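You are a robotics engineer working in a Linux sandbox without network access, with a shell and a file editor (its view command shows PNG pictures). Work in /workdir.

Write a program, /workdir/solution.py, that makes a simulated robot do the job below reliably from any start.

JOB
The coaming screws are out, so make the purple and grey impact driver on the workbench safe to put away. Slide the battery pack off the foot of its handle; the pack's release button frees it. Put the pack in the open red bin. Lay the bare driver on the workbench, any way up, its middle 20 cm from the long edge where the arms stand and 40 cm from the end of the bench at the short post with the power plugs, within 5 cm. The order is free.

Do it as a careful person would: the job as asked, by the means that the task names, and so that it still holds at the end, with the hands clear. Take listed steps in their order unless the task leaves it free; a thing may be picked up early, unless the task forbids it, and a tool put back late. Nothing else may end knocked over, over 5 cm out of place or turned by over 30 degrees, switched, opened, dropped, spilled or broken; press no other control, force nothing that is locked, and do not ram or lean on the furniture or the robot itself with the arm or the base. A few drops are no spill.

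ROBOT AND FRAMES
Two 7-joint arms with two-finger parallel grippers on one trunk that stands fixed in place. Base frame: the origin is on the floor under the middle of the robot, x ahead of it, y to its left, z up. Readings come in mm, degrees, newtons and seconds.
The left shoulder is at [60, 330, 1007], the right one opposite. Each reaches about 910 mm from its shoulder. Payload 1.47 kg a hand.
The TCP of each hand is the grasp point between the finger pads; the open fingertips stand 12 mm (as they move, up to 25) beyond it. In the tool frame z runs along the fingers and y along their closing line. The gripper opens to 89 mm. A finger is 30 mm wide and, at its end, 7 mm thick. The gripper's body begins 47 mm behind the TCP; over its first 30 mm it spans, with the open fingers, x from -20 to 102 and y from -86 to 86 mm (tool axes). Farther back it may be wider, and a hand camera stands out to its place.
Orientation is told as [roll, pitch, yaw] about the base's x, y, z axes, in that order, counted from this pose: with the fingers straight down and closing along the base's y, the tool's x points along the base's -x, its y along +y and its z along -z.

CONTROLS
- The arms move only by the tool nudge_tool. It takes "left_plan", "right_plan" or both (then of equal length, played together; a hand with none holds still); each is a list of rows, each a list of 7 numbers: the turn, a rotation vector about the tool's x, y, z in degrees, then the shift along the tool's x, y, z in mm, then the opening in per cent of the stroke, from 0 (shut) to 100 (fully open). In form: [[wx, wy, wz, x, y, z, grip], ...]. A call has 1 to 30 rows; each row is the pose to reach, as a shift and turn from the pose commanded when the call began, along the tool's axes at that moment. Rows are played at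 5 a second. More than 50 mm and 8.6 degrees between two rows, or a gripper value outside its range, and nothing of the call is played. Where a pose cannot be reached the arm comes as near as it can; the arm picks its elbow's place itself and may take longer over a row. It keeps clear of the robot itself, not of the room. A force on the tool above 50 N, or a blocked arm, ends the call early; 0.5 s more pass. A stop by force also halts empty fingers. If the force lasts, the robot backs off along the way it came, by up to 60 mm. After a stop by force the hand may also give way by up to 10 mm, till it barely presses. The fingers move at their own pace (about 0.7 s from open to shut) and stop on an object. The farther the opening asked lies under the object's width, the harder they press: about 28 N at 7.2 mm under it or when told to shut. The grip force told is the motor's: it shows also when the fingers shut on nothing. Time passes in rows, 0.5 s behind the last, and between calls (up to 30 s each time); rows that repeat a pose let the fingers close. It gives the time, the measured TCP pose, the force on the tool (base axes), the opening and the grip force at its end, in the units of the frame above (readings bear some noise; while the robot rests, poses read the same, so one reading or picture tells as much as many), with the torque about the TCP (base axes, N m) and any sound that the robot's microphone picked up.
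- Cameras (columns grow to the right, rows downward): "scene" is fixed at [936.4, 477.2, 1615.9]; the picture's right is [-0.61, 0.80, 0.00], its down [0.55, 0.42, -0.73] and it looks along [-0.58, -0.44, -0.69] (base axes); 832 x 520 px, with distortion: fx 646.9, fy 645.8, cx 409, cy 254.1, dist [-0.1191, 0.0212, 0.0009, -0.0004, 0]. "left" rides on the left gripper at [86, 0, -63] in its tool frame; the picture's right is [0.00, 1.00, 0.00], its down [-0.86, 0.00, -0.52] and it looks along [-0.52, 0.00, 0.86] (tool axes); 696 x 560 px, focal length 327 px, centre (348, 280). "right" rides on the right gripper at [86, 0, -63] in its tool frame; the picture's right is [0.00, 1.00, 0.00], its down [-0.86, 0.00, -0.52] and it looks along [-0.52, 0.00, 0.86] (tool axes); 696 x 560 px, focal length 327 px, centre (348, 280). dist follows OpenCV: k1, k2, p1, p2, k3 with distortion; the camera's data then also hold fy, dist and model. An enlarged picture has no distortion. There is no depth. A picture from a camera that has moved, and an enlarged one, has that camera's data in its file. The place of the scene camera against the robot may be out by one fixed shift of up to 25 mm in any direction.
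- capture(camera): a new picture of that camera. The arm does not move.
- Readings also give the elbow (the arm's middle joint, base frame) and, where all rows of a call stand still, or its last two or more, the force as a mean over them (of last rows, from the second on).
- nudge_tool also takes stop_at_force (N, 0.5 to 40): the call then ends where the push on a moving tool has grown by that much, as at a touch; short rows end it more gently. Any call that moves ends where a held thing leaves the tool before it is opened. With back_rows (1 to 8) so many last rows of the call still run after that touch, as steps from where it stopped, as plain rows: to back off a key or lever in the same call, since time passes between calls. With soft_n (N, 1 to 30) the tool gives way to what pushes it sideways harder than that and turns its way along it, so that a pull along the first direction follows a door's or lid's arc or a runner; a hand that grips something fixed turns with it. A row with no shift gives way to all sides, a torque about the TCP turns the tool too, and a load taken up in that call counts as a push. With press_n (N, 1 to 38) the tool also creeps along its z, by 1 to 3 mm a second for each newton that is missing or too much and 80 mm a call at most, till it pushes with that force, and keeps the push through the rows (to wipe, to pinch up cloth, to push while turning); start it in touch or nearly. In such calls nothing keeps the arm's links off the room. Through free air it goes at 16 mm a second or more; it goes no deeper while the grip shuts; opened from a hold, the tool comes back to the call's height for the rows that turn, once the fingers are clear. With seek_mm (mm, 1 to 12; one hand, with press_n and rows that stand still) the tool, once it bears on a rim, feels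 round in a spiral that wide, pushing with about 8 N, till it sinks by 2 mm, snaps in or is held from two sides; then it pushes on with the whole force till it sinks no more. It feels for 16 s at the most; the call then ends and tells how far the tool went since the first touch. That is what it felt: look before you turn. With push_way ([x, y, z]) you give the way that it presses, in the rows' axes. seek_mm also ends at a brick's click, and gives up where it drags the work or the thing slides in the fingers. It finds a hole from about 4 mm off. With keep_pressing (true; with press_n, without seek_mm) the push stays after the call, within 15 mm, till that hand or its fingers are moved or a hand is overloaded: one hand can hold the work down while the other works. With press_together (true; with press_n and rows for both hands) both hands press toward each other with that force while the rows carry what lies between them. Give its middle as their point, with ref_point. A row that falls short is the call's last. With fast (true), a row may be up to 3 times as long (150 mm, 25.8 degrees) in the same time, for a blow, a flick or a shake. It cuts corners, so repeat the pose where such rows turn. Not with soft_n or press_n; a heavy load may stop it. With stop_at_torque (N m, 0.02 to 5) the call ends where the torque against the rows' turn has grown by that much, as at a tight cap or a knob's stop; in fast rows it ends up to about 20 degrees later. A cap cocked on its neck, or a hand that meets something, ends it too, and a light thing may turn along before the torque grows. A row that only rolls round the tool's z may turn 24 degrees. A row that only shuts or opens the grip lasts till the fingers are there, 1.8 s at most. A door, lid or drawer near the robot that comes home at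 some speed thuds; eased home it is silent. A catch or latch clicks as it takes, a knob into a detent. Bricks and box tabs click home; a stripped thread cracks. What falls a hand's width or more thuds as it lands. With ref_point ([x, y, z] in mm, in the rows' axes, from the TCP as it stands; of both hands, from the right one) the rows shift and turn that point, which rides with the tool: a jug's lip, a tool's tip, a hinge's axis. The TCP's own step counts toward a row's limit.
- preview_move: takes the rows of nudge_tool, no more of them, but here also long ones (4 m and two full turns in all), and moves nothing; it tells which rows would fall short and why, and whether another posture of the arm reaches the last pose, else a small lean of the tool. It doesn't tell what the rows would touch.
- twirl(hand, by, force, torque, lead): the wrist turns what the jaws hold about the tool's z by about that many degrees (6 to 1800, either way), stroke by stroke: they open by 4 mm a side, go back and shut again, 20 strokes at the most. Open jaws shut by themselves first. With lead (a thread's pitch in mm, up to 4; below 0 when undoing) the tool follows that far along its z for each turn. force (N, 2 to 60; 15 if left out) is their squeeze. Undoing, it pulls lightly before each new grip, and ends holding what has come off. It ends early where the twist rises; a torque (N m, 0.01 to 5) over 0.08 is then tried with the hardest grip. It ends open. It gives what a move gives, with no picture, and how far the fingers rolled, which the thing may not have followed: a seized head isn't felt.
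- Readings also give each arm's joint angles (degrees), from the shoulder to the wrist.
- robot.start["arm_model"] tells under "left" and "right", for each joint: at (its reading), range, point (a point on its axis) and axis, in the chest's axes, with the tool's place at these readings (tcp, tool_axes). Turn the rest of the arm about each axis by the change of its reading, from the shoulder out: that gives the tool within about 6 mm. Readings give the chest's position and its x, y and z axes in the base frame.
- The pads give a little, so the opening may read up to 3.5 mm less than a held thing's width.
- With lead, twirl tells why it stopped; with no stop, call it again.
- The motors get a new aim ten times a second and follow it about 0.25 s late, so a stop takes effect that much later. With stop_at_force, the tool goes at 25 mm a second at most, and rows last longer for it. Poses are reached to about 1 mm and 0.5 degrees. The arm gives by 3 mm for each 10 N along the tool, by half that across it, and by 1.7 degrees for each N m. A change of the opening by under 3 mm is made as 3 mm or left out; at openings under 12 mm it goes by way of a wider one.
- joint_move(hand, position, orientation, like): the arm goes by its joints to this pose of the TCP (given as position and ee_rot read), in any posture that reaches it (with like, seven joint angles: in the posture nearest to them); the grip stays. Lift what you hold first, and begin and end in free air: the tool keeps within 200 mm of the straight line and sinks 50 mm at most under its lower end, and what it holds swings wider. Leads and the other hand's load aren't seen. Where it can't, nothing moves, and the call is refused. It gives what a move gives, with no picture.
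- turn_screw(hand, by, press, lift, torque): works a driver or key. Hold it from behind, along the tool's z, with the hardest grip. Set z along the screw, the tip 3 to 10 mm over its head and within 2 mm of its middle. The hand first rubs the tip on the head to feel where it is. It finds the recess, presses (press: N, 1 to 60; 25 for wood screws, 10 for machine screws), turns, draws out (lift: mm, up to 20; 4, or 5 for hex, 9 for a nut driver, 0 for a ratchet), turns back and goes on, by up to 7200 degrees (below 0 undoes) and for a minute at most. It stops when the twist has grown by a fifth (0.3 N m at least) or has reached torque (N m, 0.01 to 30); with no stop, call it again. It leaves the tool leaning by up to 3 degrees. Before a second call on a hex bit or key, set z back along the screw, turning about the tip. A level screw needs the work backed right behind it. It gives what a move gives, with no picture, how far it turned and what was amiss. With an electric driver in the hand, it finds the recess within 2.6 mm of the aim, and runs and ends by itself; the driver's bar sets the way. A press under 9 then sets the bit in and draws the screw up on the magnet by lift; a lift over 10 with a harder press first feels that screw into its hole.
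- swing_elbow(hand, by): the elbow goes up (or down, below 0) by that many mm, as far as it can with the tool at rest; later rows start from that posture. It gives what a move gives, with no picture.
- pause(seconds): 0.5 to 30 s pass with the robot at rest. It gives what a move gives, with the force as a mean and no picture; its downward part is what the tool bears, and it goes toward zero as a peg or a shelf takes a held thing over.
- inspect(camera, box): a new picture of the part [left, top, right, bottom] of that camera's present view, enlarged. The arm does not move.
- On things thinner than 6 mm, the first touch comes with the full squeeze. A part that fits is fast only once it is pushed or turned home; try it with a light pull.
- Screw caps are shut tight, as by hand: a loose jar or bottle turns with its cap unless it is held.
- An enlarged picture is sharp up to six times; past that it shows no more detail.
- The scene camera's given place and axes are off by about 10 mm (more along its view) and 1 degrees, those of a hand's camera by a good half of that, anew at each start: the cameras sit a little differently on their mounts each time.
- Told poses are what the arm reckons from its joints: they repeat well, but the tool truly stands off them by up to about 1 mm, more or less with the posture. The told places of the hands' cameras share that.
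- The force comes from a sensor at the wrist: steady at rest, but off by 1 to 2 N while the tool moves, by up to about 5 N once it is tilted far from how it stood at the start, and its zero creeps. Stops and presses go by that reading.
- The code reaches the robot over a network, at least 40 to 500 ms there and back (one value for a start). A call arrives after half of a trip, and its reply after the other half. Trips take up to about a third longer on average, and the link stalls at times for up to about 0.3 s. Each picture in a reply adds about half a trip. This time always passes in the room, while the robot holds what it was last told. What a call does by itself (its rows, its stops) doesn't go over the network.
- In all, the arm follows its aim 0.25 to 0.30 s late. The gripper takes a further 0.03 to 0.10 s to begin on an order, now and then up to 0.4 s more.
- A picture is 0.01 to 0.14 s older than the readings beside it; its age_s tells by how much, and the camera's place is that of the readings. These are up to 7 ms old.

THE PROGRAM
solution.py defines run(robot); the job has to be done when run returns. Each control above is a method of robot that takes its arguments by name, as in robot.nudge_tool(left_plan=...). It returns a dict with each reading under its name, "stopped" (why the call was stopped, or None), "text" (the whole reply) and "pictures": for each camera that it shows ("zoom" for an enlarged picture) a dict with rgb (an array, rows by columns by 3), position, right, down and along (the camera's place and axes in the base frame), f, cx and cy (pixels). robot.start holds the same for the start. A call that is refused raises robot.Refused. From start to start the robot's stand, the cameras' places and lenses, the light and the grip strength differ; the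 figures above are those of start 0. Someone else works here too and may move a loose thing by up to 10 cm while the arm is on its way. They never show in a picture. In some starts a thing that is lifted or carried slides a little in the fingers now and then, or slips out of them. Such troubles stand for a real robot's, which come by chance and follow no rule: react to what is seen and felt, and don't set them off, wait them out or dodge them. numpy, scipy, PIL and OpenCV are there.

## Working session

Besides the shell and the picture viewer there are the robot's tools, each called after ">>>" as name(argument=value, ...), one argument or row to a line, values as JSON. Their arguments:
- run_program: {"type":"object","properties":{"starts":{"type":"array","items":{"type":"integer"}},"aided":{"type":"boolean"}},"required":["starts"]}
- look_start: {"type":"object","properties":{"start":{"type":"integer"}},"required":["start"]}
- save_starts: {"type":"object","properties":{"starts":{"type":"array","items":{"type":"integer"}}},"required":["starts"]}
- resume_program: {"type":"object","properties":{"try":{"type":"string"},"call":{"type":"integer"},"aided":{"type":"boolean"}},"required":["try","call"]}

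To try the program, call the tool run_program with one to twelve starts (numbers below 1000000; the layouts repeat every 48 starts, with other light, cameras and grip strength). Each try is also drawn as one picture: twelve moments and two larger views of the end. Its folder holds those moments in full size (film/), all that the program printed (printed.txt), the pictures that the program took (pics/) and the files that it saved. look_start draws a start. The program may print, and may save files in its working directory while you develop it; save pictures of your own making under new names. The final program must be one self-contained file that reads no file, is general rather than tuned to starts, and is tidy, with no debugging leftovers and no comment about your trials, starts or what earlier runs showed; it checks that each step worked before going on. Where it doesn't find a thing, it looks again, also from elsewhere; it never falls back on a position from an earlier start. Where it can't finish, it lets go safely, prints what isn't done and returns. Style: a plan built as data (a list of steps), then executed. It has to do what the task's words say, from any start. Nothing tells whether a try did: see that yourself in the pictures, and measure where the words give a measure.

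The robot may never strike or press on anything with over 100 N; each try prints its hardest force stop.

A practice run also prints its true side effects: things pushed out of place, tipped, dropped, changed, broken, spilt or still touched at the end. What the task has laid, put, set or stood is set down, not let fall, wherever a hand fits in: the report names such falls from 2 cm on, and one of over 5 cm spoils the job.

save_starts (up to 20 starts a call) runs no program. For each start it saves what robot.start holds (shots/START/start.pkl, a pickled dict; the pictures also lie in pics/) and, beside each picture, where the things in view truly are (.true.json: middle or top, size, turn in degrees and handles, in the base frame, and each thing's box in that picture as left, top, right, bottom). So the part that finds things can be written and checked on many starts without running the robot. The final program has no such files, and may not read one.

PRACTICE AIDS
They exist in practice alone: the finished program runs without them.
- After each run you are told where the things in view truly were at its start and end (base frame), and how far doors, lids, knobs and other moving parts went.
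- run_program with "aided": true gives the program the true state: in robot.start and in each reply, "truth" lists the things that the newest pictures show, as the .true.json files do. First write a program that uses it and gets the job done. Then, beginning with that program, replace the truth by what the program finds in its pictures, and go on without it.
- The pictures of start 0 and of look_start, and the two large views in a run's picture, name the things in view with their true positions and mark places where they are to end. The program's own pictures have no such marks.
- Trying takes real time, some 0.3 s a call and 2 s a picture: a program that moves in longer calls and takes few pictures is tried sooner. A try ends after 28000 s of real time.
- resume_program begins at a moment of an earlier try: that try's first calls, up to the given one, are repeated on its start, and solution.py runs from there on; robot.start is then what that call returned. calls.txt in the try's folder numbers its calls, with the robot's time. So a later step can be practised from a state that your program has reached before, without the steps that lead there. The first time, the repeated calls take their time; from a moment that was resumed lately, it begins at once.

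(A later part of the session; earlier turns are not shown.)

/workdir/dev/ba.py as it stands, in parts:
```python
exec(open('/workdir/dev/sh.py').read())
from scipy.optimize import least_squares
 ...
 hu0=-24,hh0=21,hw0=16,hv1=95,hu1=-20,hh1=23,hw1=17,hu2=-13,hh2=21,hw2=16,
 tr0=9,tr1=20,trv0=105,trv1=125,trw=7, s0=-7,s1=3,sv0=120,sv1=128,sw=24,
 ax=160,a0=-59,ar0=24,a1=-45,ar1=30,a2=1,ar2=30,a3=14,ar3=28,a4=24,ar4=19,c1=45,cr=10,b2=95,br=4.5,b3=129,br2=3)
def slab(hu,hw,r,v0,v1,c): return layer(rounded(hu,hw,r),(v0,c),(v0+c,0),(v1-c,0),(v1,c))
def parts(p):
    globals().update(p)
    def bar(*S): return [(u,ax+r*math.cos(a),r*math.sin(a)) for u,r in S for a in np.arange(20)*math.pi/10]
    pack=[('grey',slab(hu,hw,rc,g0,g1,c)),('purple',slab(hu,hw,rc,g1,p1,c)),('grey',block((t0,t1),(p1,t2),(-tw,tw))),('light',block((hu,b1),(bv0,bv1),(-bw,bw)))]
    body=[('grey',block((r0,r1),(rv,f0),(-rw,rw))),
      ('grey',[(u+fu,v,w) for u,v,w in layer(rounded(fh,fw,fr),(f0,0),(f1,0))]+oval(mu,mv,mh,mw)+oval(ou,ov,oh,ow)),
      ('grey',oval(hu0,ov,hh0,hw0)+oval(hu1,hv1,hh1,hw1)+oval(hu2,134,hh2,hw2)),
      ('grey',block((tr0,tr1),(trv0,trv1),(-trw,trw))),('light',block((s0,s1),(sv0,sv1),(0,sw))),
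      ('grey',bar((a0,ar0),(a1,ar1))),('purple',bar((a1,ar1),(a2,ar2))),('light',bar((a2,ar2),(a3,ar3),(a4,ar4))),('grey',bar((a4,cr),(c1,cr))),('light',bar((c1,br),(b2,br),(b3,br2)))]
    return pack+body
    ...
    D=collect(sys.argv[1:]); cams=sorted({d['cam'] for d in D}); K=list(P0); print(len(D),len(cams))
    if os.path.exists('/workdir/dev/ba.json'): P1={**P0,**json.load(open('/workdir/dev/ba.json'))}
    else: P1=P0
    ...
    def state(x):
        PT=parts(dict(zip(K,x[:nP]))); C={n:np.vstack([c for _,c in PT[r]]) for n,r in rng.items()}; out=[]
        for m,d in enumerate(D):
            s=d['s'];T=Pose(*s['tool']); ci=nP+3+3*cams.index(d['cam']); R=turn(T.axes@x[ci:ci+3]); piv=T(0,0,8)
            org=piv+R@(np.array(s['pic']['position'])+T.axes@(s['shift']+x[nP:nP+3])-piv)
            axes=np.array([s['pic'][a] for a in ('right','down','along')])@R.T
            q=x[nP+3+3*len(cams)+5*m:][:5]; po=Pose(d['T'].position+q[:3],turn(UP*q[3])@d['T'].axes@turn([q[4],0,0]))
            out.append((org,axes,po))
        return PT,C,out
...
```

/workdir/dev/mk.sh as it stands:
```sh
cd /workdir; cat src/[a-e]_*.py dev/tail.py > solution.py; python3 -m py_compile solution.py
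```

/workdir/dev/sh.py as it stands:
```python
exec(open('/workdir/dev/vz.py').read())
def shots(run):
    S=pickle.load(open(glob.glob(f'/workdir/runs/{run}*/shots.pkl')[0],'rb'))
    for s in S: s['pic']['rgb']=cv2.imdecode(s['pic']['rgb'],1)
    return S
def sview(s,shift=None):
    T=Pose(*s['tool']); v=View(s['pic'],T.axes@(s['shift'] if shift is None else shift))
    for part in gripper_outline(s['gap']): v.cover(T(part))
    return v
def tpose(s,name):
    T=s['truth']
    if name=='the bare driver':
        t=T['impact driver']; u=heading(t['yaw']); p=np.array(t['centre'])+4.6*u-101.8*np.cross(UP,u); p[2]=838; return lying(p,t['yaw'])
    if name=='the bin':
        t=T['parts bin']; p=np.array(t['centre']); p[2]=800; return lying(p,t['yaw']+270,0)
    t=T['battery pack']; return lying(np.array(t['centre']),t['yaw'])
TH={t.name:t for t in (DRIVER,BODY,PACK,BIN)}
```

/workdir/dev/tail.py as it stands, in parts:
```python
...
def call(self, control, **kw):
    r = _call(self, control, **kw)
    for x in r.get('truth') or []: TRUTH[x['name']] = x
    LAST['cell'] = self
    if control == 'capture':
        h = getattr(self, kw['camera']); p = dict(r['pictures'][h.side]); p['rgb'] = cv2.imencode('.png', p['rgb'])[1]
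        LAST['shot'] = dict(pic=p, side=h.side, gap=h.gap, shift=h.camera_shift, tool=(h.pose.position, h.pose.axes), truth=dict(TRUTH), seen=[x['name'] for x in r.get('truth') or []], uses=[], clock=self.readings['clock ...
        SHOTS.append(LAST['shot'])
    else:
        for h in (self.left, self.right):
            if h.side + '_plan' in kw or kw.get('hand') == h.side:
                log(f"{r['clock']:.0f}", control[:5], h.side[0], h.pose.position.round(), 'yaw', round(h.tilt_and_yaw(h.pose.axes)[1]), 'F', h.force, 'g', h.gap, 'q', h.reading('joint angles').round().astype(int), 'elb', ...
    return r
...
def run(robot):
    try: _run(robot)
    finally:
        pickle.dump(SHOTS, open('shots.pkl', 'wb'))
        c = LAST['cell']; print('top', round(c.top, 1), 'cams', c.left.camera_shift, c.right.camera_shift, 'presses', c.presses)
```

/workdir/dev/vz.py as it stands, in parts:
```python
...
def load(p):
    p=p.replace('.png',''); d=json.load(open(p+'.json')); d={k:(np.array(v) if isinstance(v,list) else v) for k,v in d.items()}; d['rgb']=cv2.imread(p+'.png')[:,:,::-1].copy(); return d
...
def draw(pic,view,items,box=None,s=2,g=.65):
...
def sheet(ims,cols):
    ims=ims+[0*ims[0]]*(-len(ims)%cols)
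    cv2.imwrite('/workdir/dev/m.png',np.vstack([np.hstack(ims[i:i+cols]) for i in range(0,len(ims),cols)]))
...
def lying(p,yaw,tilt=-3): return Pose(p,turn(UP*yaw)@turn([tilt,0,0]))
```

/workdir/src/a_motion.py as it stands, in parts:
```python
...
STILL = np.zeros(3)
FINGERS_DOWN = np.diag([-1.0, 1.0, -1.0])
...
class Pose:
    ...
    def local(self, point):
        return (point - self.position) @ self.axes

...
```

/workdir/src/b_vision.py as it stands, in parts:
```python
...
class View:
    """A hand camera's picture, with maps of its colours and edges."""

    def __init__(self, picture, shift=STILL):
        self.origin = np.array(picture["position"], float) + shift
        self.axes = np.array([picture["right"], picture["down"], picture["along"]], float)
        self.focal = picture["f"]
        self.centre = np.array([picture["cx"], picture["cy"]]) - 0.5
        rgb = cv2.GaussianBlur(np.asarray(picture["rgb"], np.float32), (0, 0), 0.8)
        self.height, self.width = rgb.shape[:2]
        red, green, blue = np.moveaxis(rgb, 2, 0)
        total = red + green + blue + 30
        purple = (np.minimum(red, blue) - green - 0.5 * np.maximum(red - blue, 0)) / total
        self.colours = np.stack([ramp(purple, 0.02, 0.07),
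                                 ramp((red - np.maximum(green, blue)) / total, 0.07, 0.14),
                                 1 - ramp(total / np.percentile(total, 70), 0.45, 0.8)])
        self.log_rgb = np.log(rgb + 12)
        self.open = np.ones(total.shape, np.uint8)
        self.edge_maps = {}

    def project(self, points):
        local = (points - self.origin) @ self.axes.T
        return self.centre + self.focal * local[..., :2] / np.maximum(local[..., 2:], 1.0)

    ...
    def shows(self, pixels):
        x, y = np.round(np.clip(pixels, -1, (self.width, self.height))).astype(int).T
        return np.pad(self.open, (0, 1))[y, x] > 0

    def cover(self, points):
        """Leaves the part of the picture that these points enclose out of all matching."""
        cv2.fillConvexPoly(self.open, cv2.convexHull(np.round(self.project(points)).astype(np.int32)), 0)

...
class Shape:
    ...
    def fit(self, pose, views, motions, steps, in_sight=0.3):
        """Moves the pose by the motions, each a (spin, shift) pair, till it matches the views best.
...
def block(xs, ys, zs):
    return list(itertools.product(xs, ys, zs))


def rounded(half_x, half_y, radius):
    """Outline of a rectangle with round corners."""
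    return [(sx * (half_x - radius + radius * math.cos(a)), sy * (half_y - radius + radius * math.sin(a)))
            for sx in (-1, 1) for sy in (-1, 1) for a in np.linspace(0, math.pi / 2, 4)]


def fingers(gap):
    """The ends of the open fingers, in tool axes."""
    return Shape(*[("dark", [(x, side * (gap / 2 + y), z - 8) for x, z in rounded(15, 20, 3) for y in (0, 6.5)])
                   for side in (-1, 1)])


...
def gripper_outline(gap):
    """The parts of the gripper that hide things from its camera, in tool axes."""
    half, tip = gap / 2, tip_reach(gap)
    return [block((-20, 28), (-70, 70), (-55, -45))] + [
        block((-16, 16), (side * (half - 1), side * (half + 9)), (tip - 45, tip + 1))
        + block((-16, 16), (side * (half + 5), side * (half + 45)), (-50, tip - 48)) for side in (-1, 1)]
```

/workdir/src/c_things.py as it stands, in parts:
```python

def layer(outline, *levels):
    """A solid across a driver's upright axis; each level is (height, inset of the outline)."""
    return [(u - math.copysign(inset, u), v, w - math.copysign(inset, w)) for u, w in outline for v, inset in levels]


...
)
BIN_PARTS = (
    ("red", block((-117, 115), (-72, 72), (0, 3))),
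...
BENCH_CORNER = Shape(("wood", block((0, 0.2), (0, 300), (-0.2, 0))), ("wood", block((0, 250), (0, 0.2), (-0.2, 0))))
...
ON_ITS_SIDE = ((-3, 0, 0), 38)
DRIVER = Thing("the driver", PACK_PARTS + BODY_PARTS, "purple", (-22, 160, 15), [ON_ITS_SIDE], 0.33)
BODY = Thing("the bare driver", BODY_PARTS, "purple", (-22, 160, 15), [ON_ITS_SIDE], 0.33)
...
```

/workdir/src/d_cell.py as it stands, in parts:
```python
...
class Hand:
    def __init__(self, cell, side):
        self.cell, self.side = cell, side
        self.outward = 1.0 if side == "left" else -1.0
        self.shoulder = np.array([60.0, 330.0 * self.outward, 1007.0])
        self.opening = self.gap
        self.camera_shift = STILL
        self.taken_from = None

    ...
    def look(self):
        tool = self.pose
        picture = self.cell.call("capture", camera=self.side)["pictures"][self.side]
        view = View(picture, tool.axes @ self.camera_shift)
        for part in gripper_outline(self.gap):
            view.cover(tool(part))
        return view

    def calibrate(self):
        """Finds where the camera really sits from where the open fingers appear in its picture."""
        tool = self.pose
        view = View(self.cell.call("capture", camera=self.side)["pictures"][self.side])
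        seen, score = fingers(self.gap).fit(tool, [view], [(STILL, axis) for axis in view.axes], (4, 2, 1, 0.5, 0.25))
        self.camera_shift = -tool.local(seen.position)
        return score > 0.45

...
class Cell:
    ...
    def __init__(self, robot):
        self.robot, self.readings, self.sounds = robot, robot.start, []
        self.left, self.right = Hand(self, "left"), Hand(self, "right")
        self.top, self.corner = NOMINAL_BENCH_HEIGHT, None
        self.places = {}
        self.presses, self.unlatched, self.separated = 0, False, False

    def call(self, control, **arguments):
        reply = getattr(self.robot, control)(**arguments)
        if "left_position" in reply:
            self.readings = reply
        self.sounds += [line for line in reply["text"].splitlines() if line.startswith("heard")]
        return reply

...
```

View /workdir/dev/m.png

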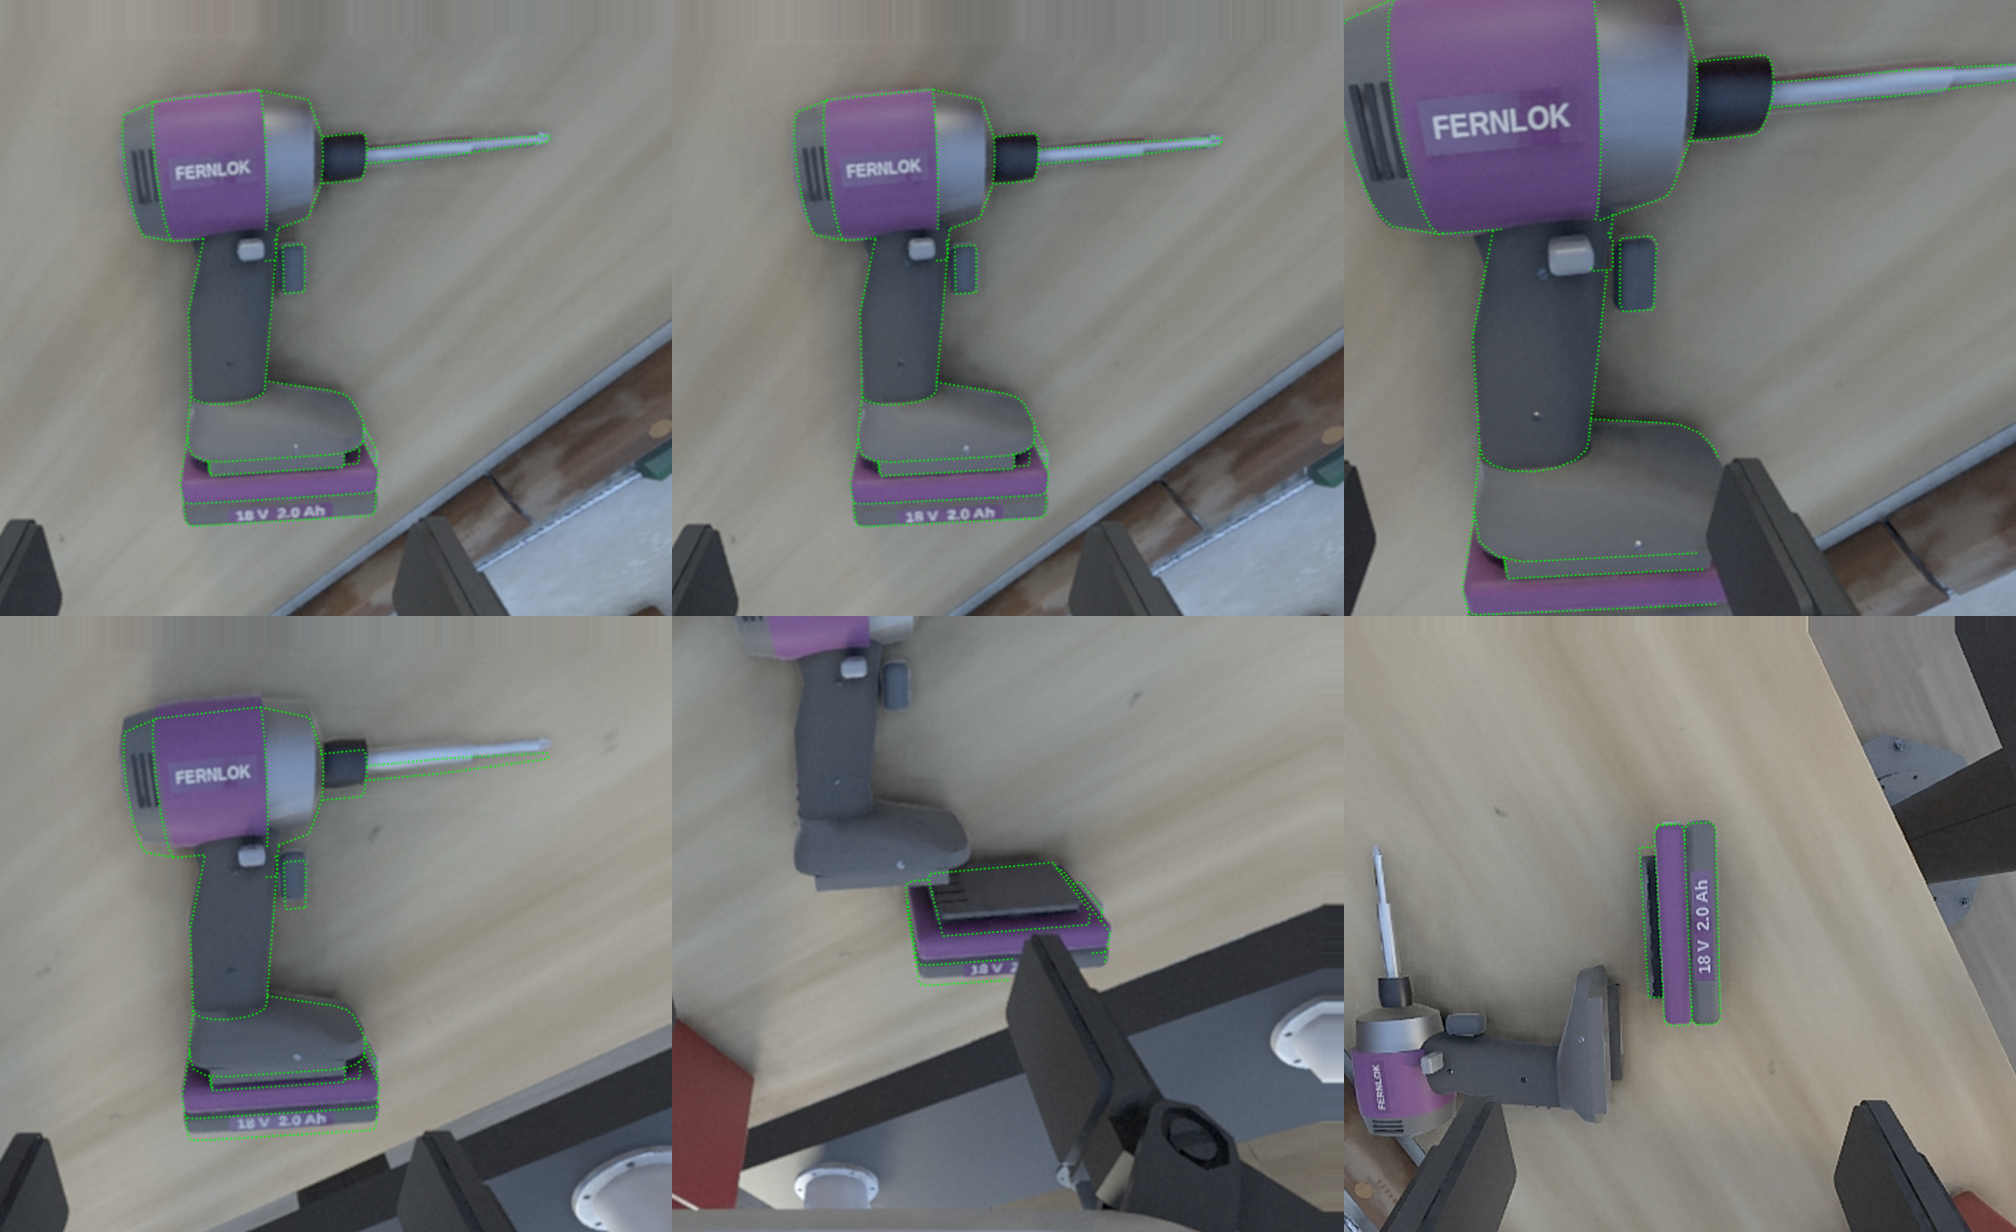

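```bash
cd /workdir && cat > dev/t6.py <<'E'
exec(open('/workdir/dev/sh.py').read())
import sys
for r in sys.argv[1:]:
    out={'left':[],'right':[]}
    for k,s in enumerate(shots(r)):
        if s['gap']<88: continue
        T=Pose(*s['tool']); v=View(s['pic'])
        po,sc=fingers(s['gap']).fit(T,[v],[(STILL,a) for a in v.axes],(4,2,1,.5,.25))
        out[s['side']].append(f"{k}:{(-T.local(po.position)).round(1)}{sc:.2f}".replace('  ',' '))
    for h in out: print(r,h,' '.join(out[h][:14]))
E
python dev/t6.py 024 025_start7
```

```text
024 left 0:[ 3.4 -1. -12.9]0.60 4:[ 3.6 -3.5 -12.7]0.59 9:[ 3.4 -3.5 -12.8]0.62 26:[ 2.  -2.8 -14. ]0.59 27:[ 1.9 -2.8 -13.8]0.59 28:[ 2.5 -1. -13.4]0.61 29:[ 2.3 -0.7 -12.6]0.61 31:[ 2.1 -3. -12.7]0.59 32:[ 1.9 -3. -13.8]0.59
024 right 1:[ 4.2 -0.3 -5.9]0.62 2:[ 3.1 -2.8 -6.6]0.64 3:[ 2.3 -2.5 -6.2]0.67 5:[ 4. -0.3 -6.1]0.62 6:[ 4.2 -1.5 -5.9]0.63 7:[ 4.2 -1.5 -5.9]0.63 8:[ 4.2 -1.5 -6.5]0.65 10:[ 1.4 -1.2 -6.7]0.62 11:[ 1.6 -1.3 -6. ]0.65 12:[ 1.1 -0.8 -5.7]0.62 13:[ 1.3 -0.8 -6. ]0.62 14:[ 1.5 -1. -6.4]0.61 15:[ 1.1 -1. -6.6]0.63 16:[ 1.3 -1.2 -6. ]0.61
025_start7 left 0:[-3.6 -3.8 3.1]0.60 4:[-1.6 -3.5 3.7]0.60 9:[-1.4 -3.5 3.8]0.61 23:[-1.8 -4.5 3.9]0.59 24:[-1.8 -4.5 3.9]0.60 25:[-4.2 -5.2 3. ]0.63 26:[-3.7 -5.2 3.3]0.61 27:[-1.4 -4.2 3.3]0.57 28:[-1.5 -4.2 3.5]0.57 29:[-1.5 -4.2 3.5]0.57 30:[-1.7 -3.7 3.3]0.63 31:[-3.7 -4.  2.7]0.60 32:[-4. -4.8 3.7]0.59 33:[-1.3 -3.5 3.6]0.62
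025_start7 right 1:[-3.5 0.2 -8.8]0.59 2:[-0.4 0.3 -9. ]0.63 3:[ 0.1 -0.5 -9.3]0.63 5:[-3.7 0. -8.9]0.62 6:[-1.9 1. -9.4]0.61 7:[-1.8 0.8 -8.7]0.62 8:[-1.7 0.5 -9.2]0.64 10:[-1.2 -2.8 -9.2]0.62 11:[-1. -2. -8.5]0.62 12:[-0.8 -2.8 -9.3]0.62 13:[-1.2 -2. -8.6]0.62 14:[-1.1 -2.2 -8.8]0.62 15:[-0.7 -2.3 -9.5]0.62 16:[-1.2 -2.5 -8.6]0.62
```

```bash
cd /workdir && cat > dev/t7.py <<'E'
exec(open('/workdir/dev/sh.py').read())
np.set_printoptions(precision=2)
for r in ('024','025_start7'):
  S=shots(r)
  for k in (1,2,3,7,10,11,0,4,26,28):
    s=S[k];T=Pose(*s['tool']); v=View(s['pic'])
    po,sc=fingers(s['gap']).fit(T,[v],[(STILL,a) for a in v.axes],(4,2,1,.5,.25))
    R=v.axes@T.axes
    print(r,k,s['side'][0],'yaw',round(math.degrees(math.atan2(T.axes[1,0],T.axes[0,0]))),'cam',T.local(v.origin),'rot',Rotation.from_matrix(R.T@CAM_R).as_rotvec(degrees=True),'px',v.project(po([(15,-44.4,12),(15,44.4,12)])).ravel().round(1),'base shift',T.position-po.position)
E
python dev/t7.py
```

```text
024 1 r yaw 180 cam [ 84.79  -0.8  -63.55] rot [ 0.01 -0.03 -0.08] px [216.  343.3 484.8 343.6] base shift [-4.19 -0.25  5.94]
024 2 r yaw 70 cam [ 86.06   1.41 -63.1 ] rot [-0.09  0.01 -0.14] px [216.4 343.6 484.6 343.8] base shift [-1.52  3.86  6.59]
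024 3 r yaw 40 cam [ 86.57   1.22 -63.45] rot [-0.08  0.03 -0.05] px [216.4 343.3 485.1 343.2] base shift [0.12 3.38 6.22]
024 7 r yaw 130 cam [ 84.98   0.3  -63.31] rot [-0.03 -0.11 -0.1 ] px [216.  343.8 485.1 344.1] base shift [-3.8   2.25  5.96]
024 10 r yaw -34 cam [ 87.65   0.2  -63.41] rot [ 0.01  0.06 -0.01] px [216.9 342.9 484.3 342.9] base shift [1.92 0.23 6.72]
024 11 r yaw -22 cam [ 87.72   0.28 -63.73] rot [ 0.01  0.   -0.06] px [216.3 343.8 484.1 344. ] base shift [ 0.54 -2.86  5.67]
024 0 l yaw -180 cam [ 84.71  -0.96 -62.25] rot [ 0.08 -0.06 -0.03] px [224.3 330.1 482.7 330.4] base shift [-3.37 -1.   12.86]
024 4 l yaw 50 cam [ 84.7    1.47 -62.1 ] rot [-0.06 -0.01 -0.01] px [223.7 331.6 482.5 331.4] base shift [-0.36  5.05 12.71]
024 26 l yaw 0 cam [ 86.3    0.38 -61.57] rot [-0.09 -0.02 -0.1 ] px [224.9 330.  482.2 330.1] base shift [-2.62  2.73 13.87]
024 28 l yaw -122 cam [ 85.61  -1.33 -61.91] rot [ 0.12 -0.   -0.16] px [225.1 329.8 483.2 330.8] base shift [ 1.87  1.13 13.47]
025_start7 1 r yaw -180 cam [ 87.9   -0.99 -63.7 ] rot [0.01 0.05 0.07] px [215.9 327.5 484.3 327.3] base shift [3.45 0.26 8.8 ]
025_start7 2 r yaw 70 cam [ 84.8   -1.27 -63.34] rot [ 0.03 -0.04 -0.1 ] px [216.  326.9 484.6 327.4] base shift [ 0.14 -0.46  9.  ]
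025_start7 3 r yaw 40 cam [ 84.58  -0.32 -63.16] rot [ 0.07 -0.05 -0.02] px [216.2 327.2 484.2 327.5] base shift [-0.32  0.42  9.3 ]
025_start7 7 r yaw 130 cam [ 86.21  -1.51 -63.76] rot [0.09 0.04 0.09] px [216.3 327.5 484.8 327.4] base shift [ 1.69 -0.94  8.67]
025_start7 10 r yaw -35 cam [ 85.74   1.62 -63.35] rot [-0.02 -0.12 -0.04] px [216.7 326.6 484.6 326.7] base shift [0.62 2.96 9.17]
025_start7 11 r yaw -23 cam [ 85.43   1.13 -64.01] rot [ 0.   -0.1   0.04] px [216.2 326.5 484.4 326.4] base shift [-2.18 -2.58  8.11]
025_start7 0 l yaw 180 cam [ 87.2   -0.49 -63.2 ] rot [ 0.01 -0.    0.01] px [212.4 351.6 511.2 351.6] base shift [ 3.61 -3.75 -3.08]
025_start7 4 l yaw 50 cam [ 85.26  -0.75 -63.56] rot [ 0.06 -0.09  0.09] px [212.9 351.8 512.2 351.6] base shift [-3.73  0.99 -3.69]
025_start7 26 l yaw -132 cam [ 87.21   0.95 -63.17] rot [-0.11 -0.03  0.01] px [211.7 351.9 511.2 351.5] base shift [ 5.54 -1.65 -4.35]
025_start7 28 l yaw 0 cam [ 85.22  -0.3  -63.53] rot [-0.01 -0.1  -0.05] px [213.2 351.3 511.8 351.5] base shift [-0.32  4.25 -3.77]
```

```bash
cd /workdir
python - <<'E'
p='src/b_vision.py'; s=open(p).read()
s=s.replace('''    def __init__(self, picture, shift=STILL):
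        self.origin = np.array(picture["position"], float) + shift
''','''    def __init__(self, picture, origin):
        self.origin = np.array(origin, float)
''')
s=s.replace("side * (gap / 2 + y), z - 8) for x, z in rounded(15, 20, 3) for y in (0, 6.5)","side * (gap / 2 + y), z - 8) for x, z in rounded(15, 20, 3) for y in (1.1, 7.7)")
open(p,'w').write(s)
p='src/d_cell.py'; s=open(p).read()
s=s.replace("self.camera_shift = STILL","self.camera_mount = None")
s=s.replace('''        view = View(picture, tool.axes @ self.camera_shift)''','''        view = View(picture, tool(self.camera_mount))''')
s=s.replace('''        view = View(self.cell.call("capture", camera=self.side)["pictures"][self.side])
''','''        picture = self.cell.call("capture", camera=self.side)["pictures"][self.side]
        view = View(picture, picture["position"])
''').replace("self.camera_shift = -tool.local(seen.position)","self.camera_mount = seen.local(view.origin)")
open(p,'w').write(s)
p='dev/tail.py'; s=open(p).read()
s=s.replace("shift=h.camera_shift","mount=h.camera_mount").replace("c.left.camera_shift, c.right.camera_shift","c.left.camera_mount - [86, 0, -63], c.right.camera_mount - [86, 0, -63]")
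open(p,'w').write(s)
p='dev/sh.py'; s=open(p).read()
s=s.replace('''    return S
def sview(s,shift=None):
    T=Pose(*s['tool']); v=View(s['pic'],T.axes@(s['shift'] if shift is None else shift))''','''    M={}
    for s in S:
        if s['side'] not in M:
            v=View(s['pic'],s['pic']['position']); po,sc=fingers(s['gap']).fit(Pose(*s['tool']),[v],[(STILL,a) for a in v.axes],(4,2,1,.5,.25)); M[s['side']]=po.local(v.origin)
        s['mount']=M[s['side']]
    return S
def sview(s):
    T=Pose(*s['tool']); v=View(s['pic'],T(s['mount']))''')
open(p,'w').write(s)
p='dev/ba.py'; s=open(p).read()
s=s.replace("np.array(s['pic']['position'])+T.axes@(s['shift']+x[nP:nP+3])-piv","T(s['mount']+x[nP:nP+3])-piv")
s=s.replace("block((s0,s1),(sv0,sv1),(0,sw))","block((s0,s1),(sv0,sv1),(-sw,0))")
s=s.replace("block((t0,t1),(p1,t2),(-tw,tw))","block((t0,t1),(p1,t2),(-tw,tw))")
open(p,'w').write(s)
import json
j=json.load(open('dev/ba.json')); j.update(s0=-9,s1=2,sv0=120,sv1=128,sw=24,t0=-41,t1=40,t2=22,tw=24,trw=7,br2=2); json.dump(j,open('dev/ba.json','w'))
E
python - <<'E'
exec(open('/workdir/dev/sh.py').read())
print(lying([0,0,0],0).axes)
M=[]
for n in range(0,48,2):
    d=pickle.load(open(f'/workdir/shots/{n}/start.pkl','rb'))
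    for h in ('left','right'):
        p=d['pictures'][h]; v=View(p,p['position']); T=Pose(d[h+'_position'],Rotation.from_euler('xyz',d[h+'_ee_rot'],degrees=True).as_matrix()@FINGERS_DOWN)
        po,sc=fingers(d[h+'_finger_gap']).fit(T,[v],[(STILL,a) for a in v.axes],(4,2,1,.5,.25)); M.append(np.r_[po.local(v.origin)-[86,0,-63],sc*10])
M=np.array(M);print(M.mean(0),M.std(0),M.min(0),M.max(0))
E
```

```text
[[ 1.   0.   0. ]
 [ 0.   1.   0.1]
 [ 0.  -0.1  1. ]]
[-1.2  0.3  0.   5.5] [4.8 2.8 5.6 0.3] [-11.7  -5.  -10.7   4.9] [10.7  7.1  9.7  5.9]
```

```bash
cd /workdir && python - <<'E'
p='dev/ba.py'; s=open(p).read()
s=s.replace("block((s0,s1),(sv0,sv1),(-sw,0))","block((s0,s1),(sv0,sv1),(0,sw))").replace("s0=-7,s1=3,sv0=120,sv1=128,sw=24","s0=-12,s1=-2,sv0=125,sv1=133,sw=28")
open(p,'w').write(s)
import json
j=json.load(open('dev/ba.json')); j.update(s0=-12,s1=-2,sv0=124,sv1=132,sw=28); json.dump(j,open('dev/ba.json','w'))
E
python dev/ba.py 023 024 025_start0 025_start2 025_start4 025_start7 | tail -n +6
```

```text
4 24881 0.0184 bias [ 0.  -0.5 -0.3]
5 24571 0.0118 bias [ 0.1 -0.5 -0.2]
{'hu': 55.7, 'hw': 37.5, 'rc': 4.5, 'c': 2.3, 'g0': -21.5, 'g1': -4.9, 'p1': 11.3, 't0': -41.1, 't1': 43.0, 't2': 18.2, 'tw': 22.9, 'b1': 59.4, 'bv0': -0.2, 'bv1': 5.5, 'bw': 15.9, 'r0': -37.5, 'r1': 36.1, 'rv': 13.7, 'rw': 34.4, 'fu': 0.4, 'fh': 50.9, 'fw': 34.3, 'fr': 19.5, 'f0': 22.4, 'f1': 29.4, 'mu': -6.6, 'mv': 38.1, 'mh': 40.6, 'mw': 27.0, 'ou': -18.7, 'ov': 48.4, 'oh': 23.7, 'ow': 16.6, 'hu0': -25.3, 'hh0': 21.9, 'hw0': 16.5, 'hv1': 96.8, 'hu1': -20.3, 'hh1': 22.3, 'hw1': 21.6, 'hu2': -11.9, 'hh2': 18.2, 'hw2': 19.5, 'tr0': 9.1, 'tr1': 19.1, 'trv0': 103.5, 'trv1': 125.9, 'trw': 3.2, 's0': -13.7, 's1': -2.3, 'sv0': 125.1, 'sv1': 131.7, 'sw': 27.8, 'ax': 162.1, 'a0': -58.9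, 'ar0': 25.7, 'a1': -45.7, 'ar1': 29.0, 'a2': -0.1, 'ar2': 28.8, 'a3': 20.4, 'ar3': 24.0, 'a4': 25.9, 'ar4': 12.4, 'c1': 45.5, 'cr': 9.4, 'b2': 83.8, 'br': 2.9, 'b3': 128.9, 'br2': 1.1}
('023', 'left') [ 0.04 -0.33 -0.36]
('023', 'right') [0.26 0.33 0.03]
('024', 'left') [ 0.2  -0.26 -0.33]
('024', 'right') [-0.02 -0.41  0.26]
('025_start0', 'left') [-0.09  0.02 -0.32]
('025_start0', 'right') [ 0.   -0.22  0.12]
('025_start2', 'left') [-0.12  0.03  0.1 ]
('025_start2', 'right') [-0.32  0.29 -0.26]
('025_start4', 'left') [-0.33 -0.01  0.43]
('025_start4', 'right') [ 0.22 -0.09 -0.08]
('025_start7', 'left') [ 0.08 -0.29 -0.24]
('025_start7', 'right') [0.32 0.32 0.01]
pose dev mean [-0.01 -0.17  0.   -0.03 -0.  ] sd [0.48 0.51 0.35 0.18 0.11]
```

View /workdir/dev/m.png

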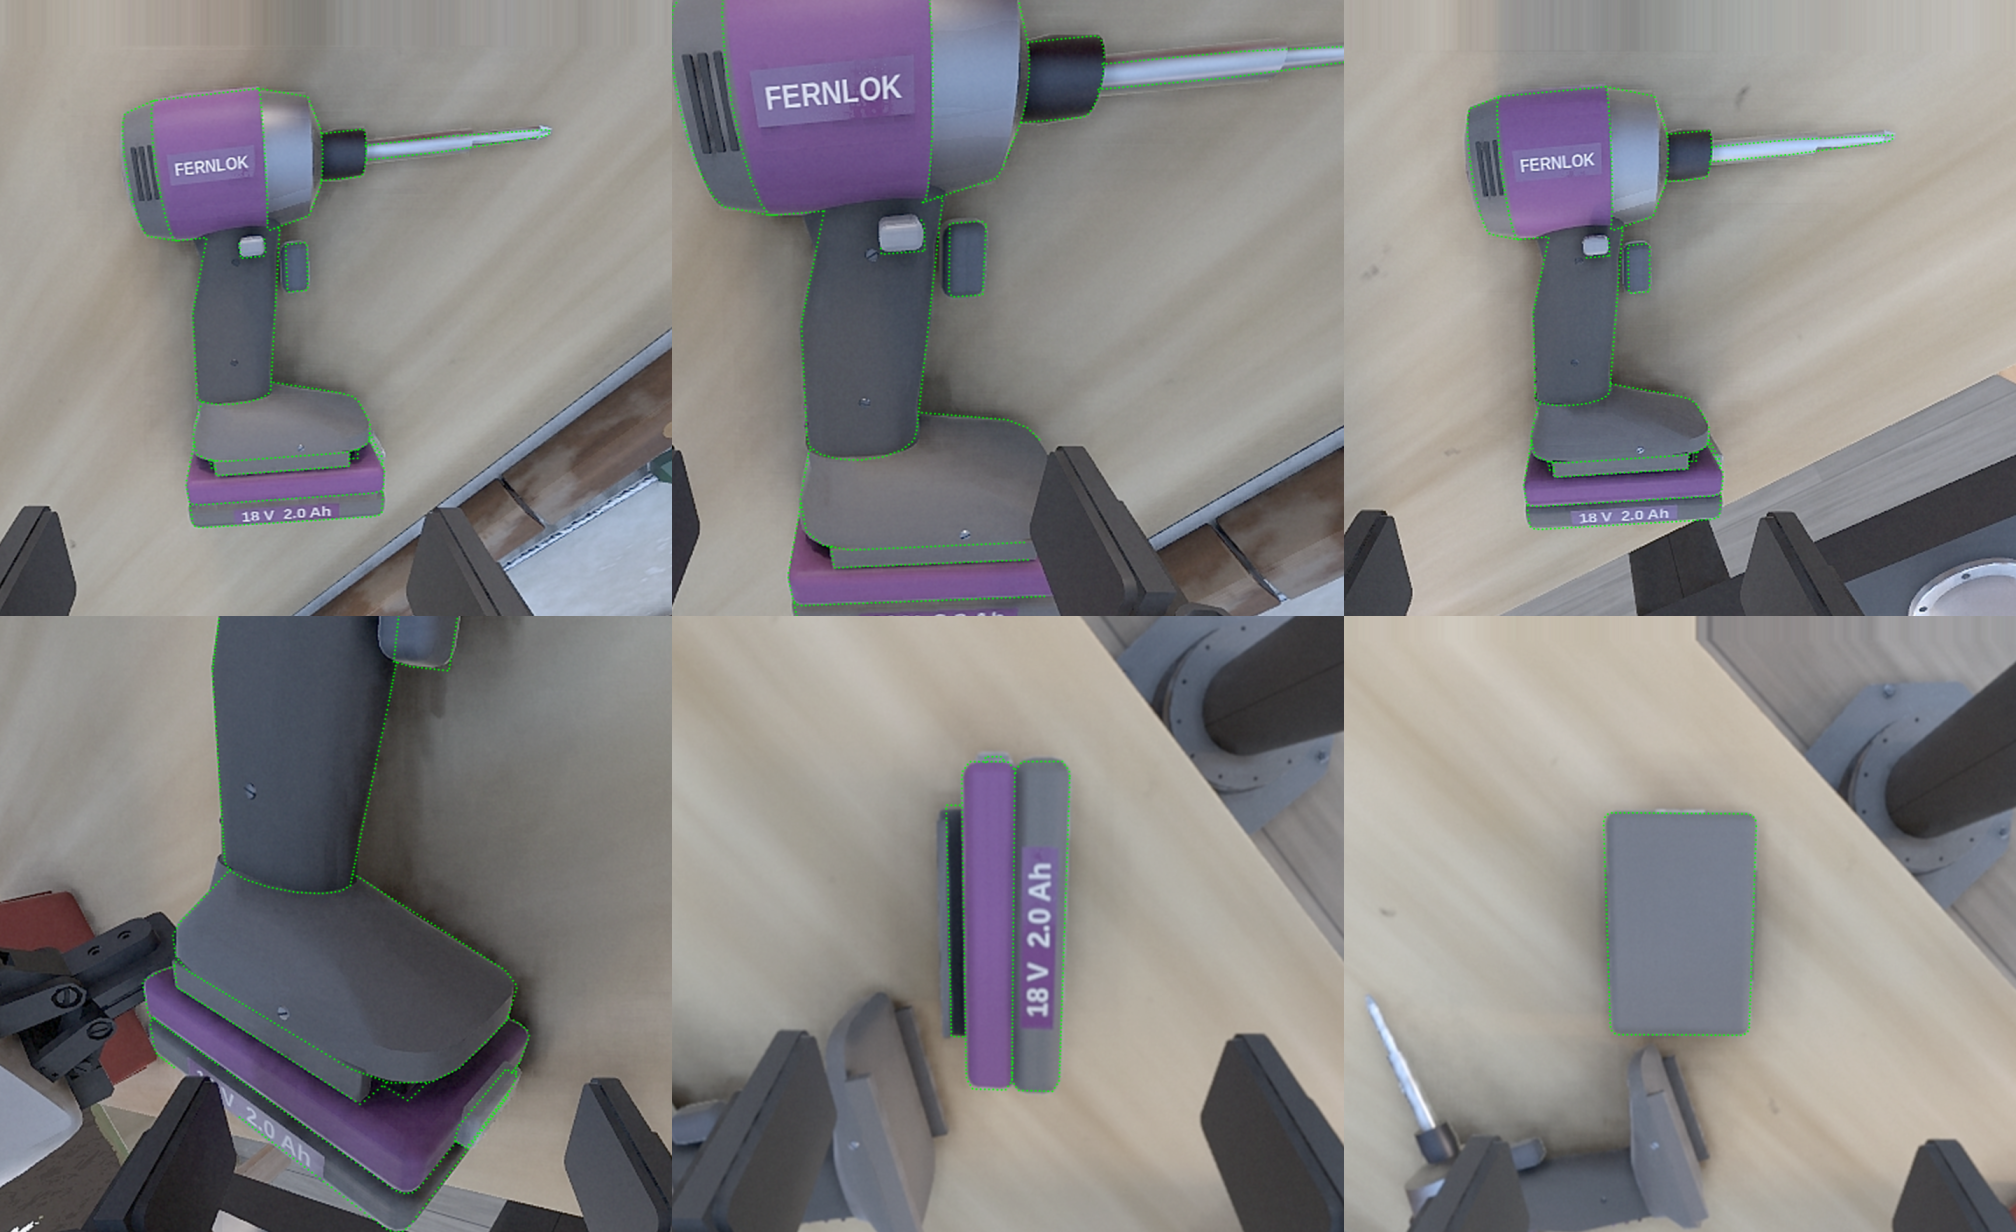

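```bash
cd /workdir && python - <<'E'
p='src/c_things.py'; s=open(p).read()
a=s.index("def layer("); b=s.index("BIN_PARTS = (")
s=s[:a]+'''def slab(half_u, half_w, radius, low, high, chamfer=0.0):
    """A plate with round corners across the driver's upright axis."""
    levels = ((low, chamfer), (low + chamfer, 0), (high - chamfer, 0), (high, chamfer))
    return [(u, v, w) for v, inset in levels for u, w in rounded(half_u - inset, half_w - inset, radius)]


def oval(u, v, half_u, half_w):
    return [(u + half_u * math.cos(a), v, half_w * math.sin(a)) for a in np.arange(16) * math.pi / 8]


def barrel(*sections):
    """A round part on the bit's axis; each section is (place along the axis, radius)."""
    return [(u, 162 + r * math.cos(a), r * math.sin(a)) for u, r in sections for a in np.arange(20) * math.pi / 10]


# The driver's frame has its origin in the middle of the fitted pack, u along the bit and v up the handle.
PACK_PARTS = (
    ("grey", slab(55.7, 37.5, 4.5, -21.5, -5, 2.3)),
    ("purple", slab(55.7, 37.5, 4.5, -5, 11.3, 2.3)),
    ("grey", block((-41, 40), (11.3, 20), (-24, 24))),
    ("light", block((55.7, 59.5), (-2.5, 8.5), (-16, 16))),
)
BODY_PARTS = (
    ("grey", block((-37.5, 36), (13.7, 22.4), (-34.4, 34.4))),
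    ("grey", slab(51, 34.3, 19.5, 22.4, 29.4) + oval(-6.6, 38, 40.6, 27) + oval(-20, 48.4, 24.5, 17)),
    ("grey", oval(-25.3, 48.4, 22, 16.5) + oval(-20.3, 97, 22.3, 21.6) + oval(-12, 134, 18.2, 19.5)),
    ("grey", block((9, 19), (103.5, 126), (-4, 4))),
    ("light", block((-13.5, -2.3), (125, 132), (0, 28))),
    ("grey", barrel((-59, 25.7), (-45.7, 29))),
    ("purple", barrel((-45.7, 29), (0, 29))),
    ("light", barrel((0, 29), (20.4, 24), (26, 12.4))),
    ("grey", barrel((26, 9.4), (45.5, 9.4))),
    ("light", barrel((45.5, 3.2), (84, 3.2), (129, 1.5))),
)
'''+s[b:]
s=s.replace("(-22, 160, 15)","(-23, 162, 15)")
open(p,'w').write(s)
E
cat > dev/t8.py <<'E'
exec(open('/workdir/dev/sh.py').read())
np.set_printoptions(precision=3)
rows=[]
for n in range(48):
    d=pickle.load(open(f'/workdir/shots/{n}/start.pkl','rb')); 
    for h in ('left','right'):
        p=d['pictures'][h]; v=View(p,p['position']); T=Pose(d[h+'_position'],Rotation.from_euler('xyz',d[h+'_ee_rot'],degrees=True).as_matrix()@FINGERS_DOWN)
        po,sc=fingers(d[h+'_finger_gap']).fit(T,[v],[(STILL,a) for a in v.axes],(4,2,1,.5)); v.origin=T(po.local(v.origin))
        for part in gripper_outline(88.7): v.cover(T(part))
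        cx,cy=[(596,80),(546,30),(596,-20),(646,30),(596,30)][n%48%5]
        dr=lying([cx+74,cy-83,838],44)
        rgb=cv2.GaussianBlur(p['rgb'].astype(np.float32),(0,0),.8); R,G,B=np.moveaxis(rgb,2,0); tot=R+G+B+30; Y=(R+G-2*B)/tot
        def at(P):
            px=v.project(np.array(P,float)); px=px[v.shows(px)].round().astype(int); return (np.median(Y[px[:,1],px[:,0]]),np.median(tot[px[:,1],px[:,0]])) if len(px) else (np.nan,np.nan)
        bench=at([(x,y,800) for x in range(cx-190,cx+100,20) for y in range(cy-400,cy-150,20)]+[(x,y,800) for x in range(cx-190,cx-110,20) for y in range(cy-100,cy+100,20)])
        grey=at(dr([(-20,vv,19) for vv in range(60,110,5)]+[(uu,27,34) for uu in range(-30,30,6)]))
        floor=at([(x,y,800) for x in range(cx-380,cx-330,10) for y in range(-100,100,20)])
        rows.append((n,bench[0],grey[0],floor[0],np.percentile(Y,70),np.percentile(Y,85),grey[1]/bench[1],floor[1]/bench[1]))
r=np.array(rows); r=np.c_[r,r[:,1]-r[:,2],r[:,1]-r[:,3],r[:,5]-r[:,2],r[:,5]-r[:,1]]
print('n bench grey floor p70 p85 grey/b floor/b  b-g b-f p85-g p85-b')
for q in (0,5,50,95,100): print(np.nanpercentile(r,q,axis=0))
E
python dev/t8.py
```

```text
n bench grey floor p70 p85 grey/b floor/b  b-g b-f p85-g p85-b
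[ 0.     0.036 -0.141 -0.085  0.055  0.098  0.383  0.503 -0.037 -0.007  0.061  0.04 ]
[ 2.     0.05  -0.122 -0.022  0.068  0.113  0.465  0.555  0.031  0.026  0.123  0.05 ]
[23.5    0.084 -0.07   0.022  0.104  0.157  0.598  0.639  0.147  0.06   0.225  0.073]
[45.     0.118  0.048  0.071  0.149  0.205  0.83   0.708  0.188  0.109  0.264  0.099]
[47.     0.137  0.136  0.103  0.172  0.217  1.029  0.731  0.239  0.133  0.319  0.103]
```

```bash
cd /workdir && cat > dev/t9.py <<'E'
exec(open('/workdir/dev/sh.py').read())
S=shots('025_start7'); ims=[]
for k in (2,3):
    ims.append(draw(S[k]['pic'],sview(S[k]),[(BENCH_CORNER,lying([350,-708,800],0.5,0))],s=1,g=.8))
sheet(ims,2)
E
python dev/t9.py
```

```text
(no output)
```

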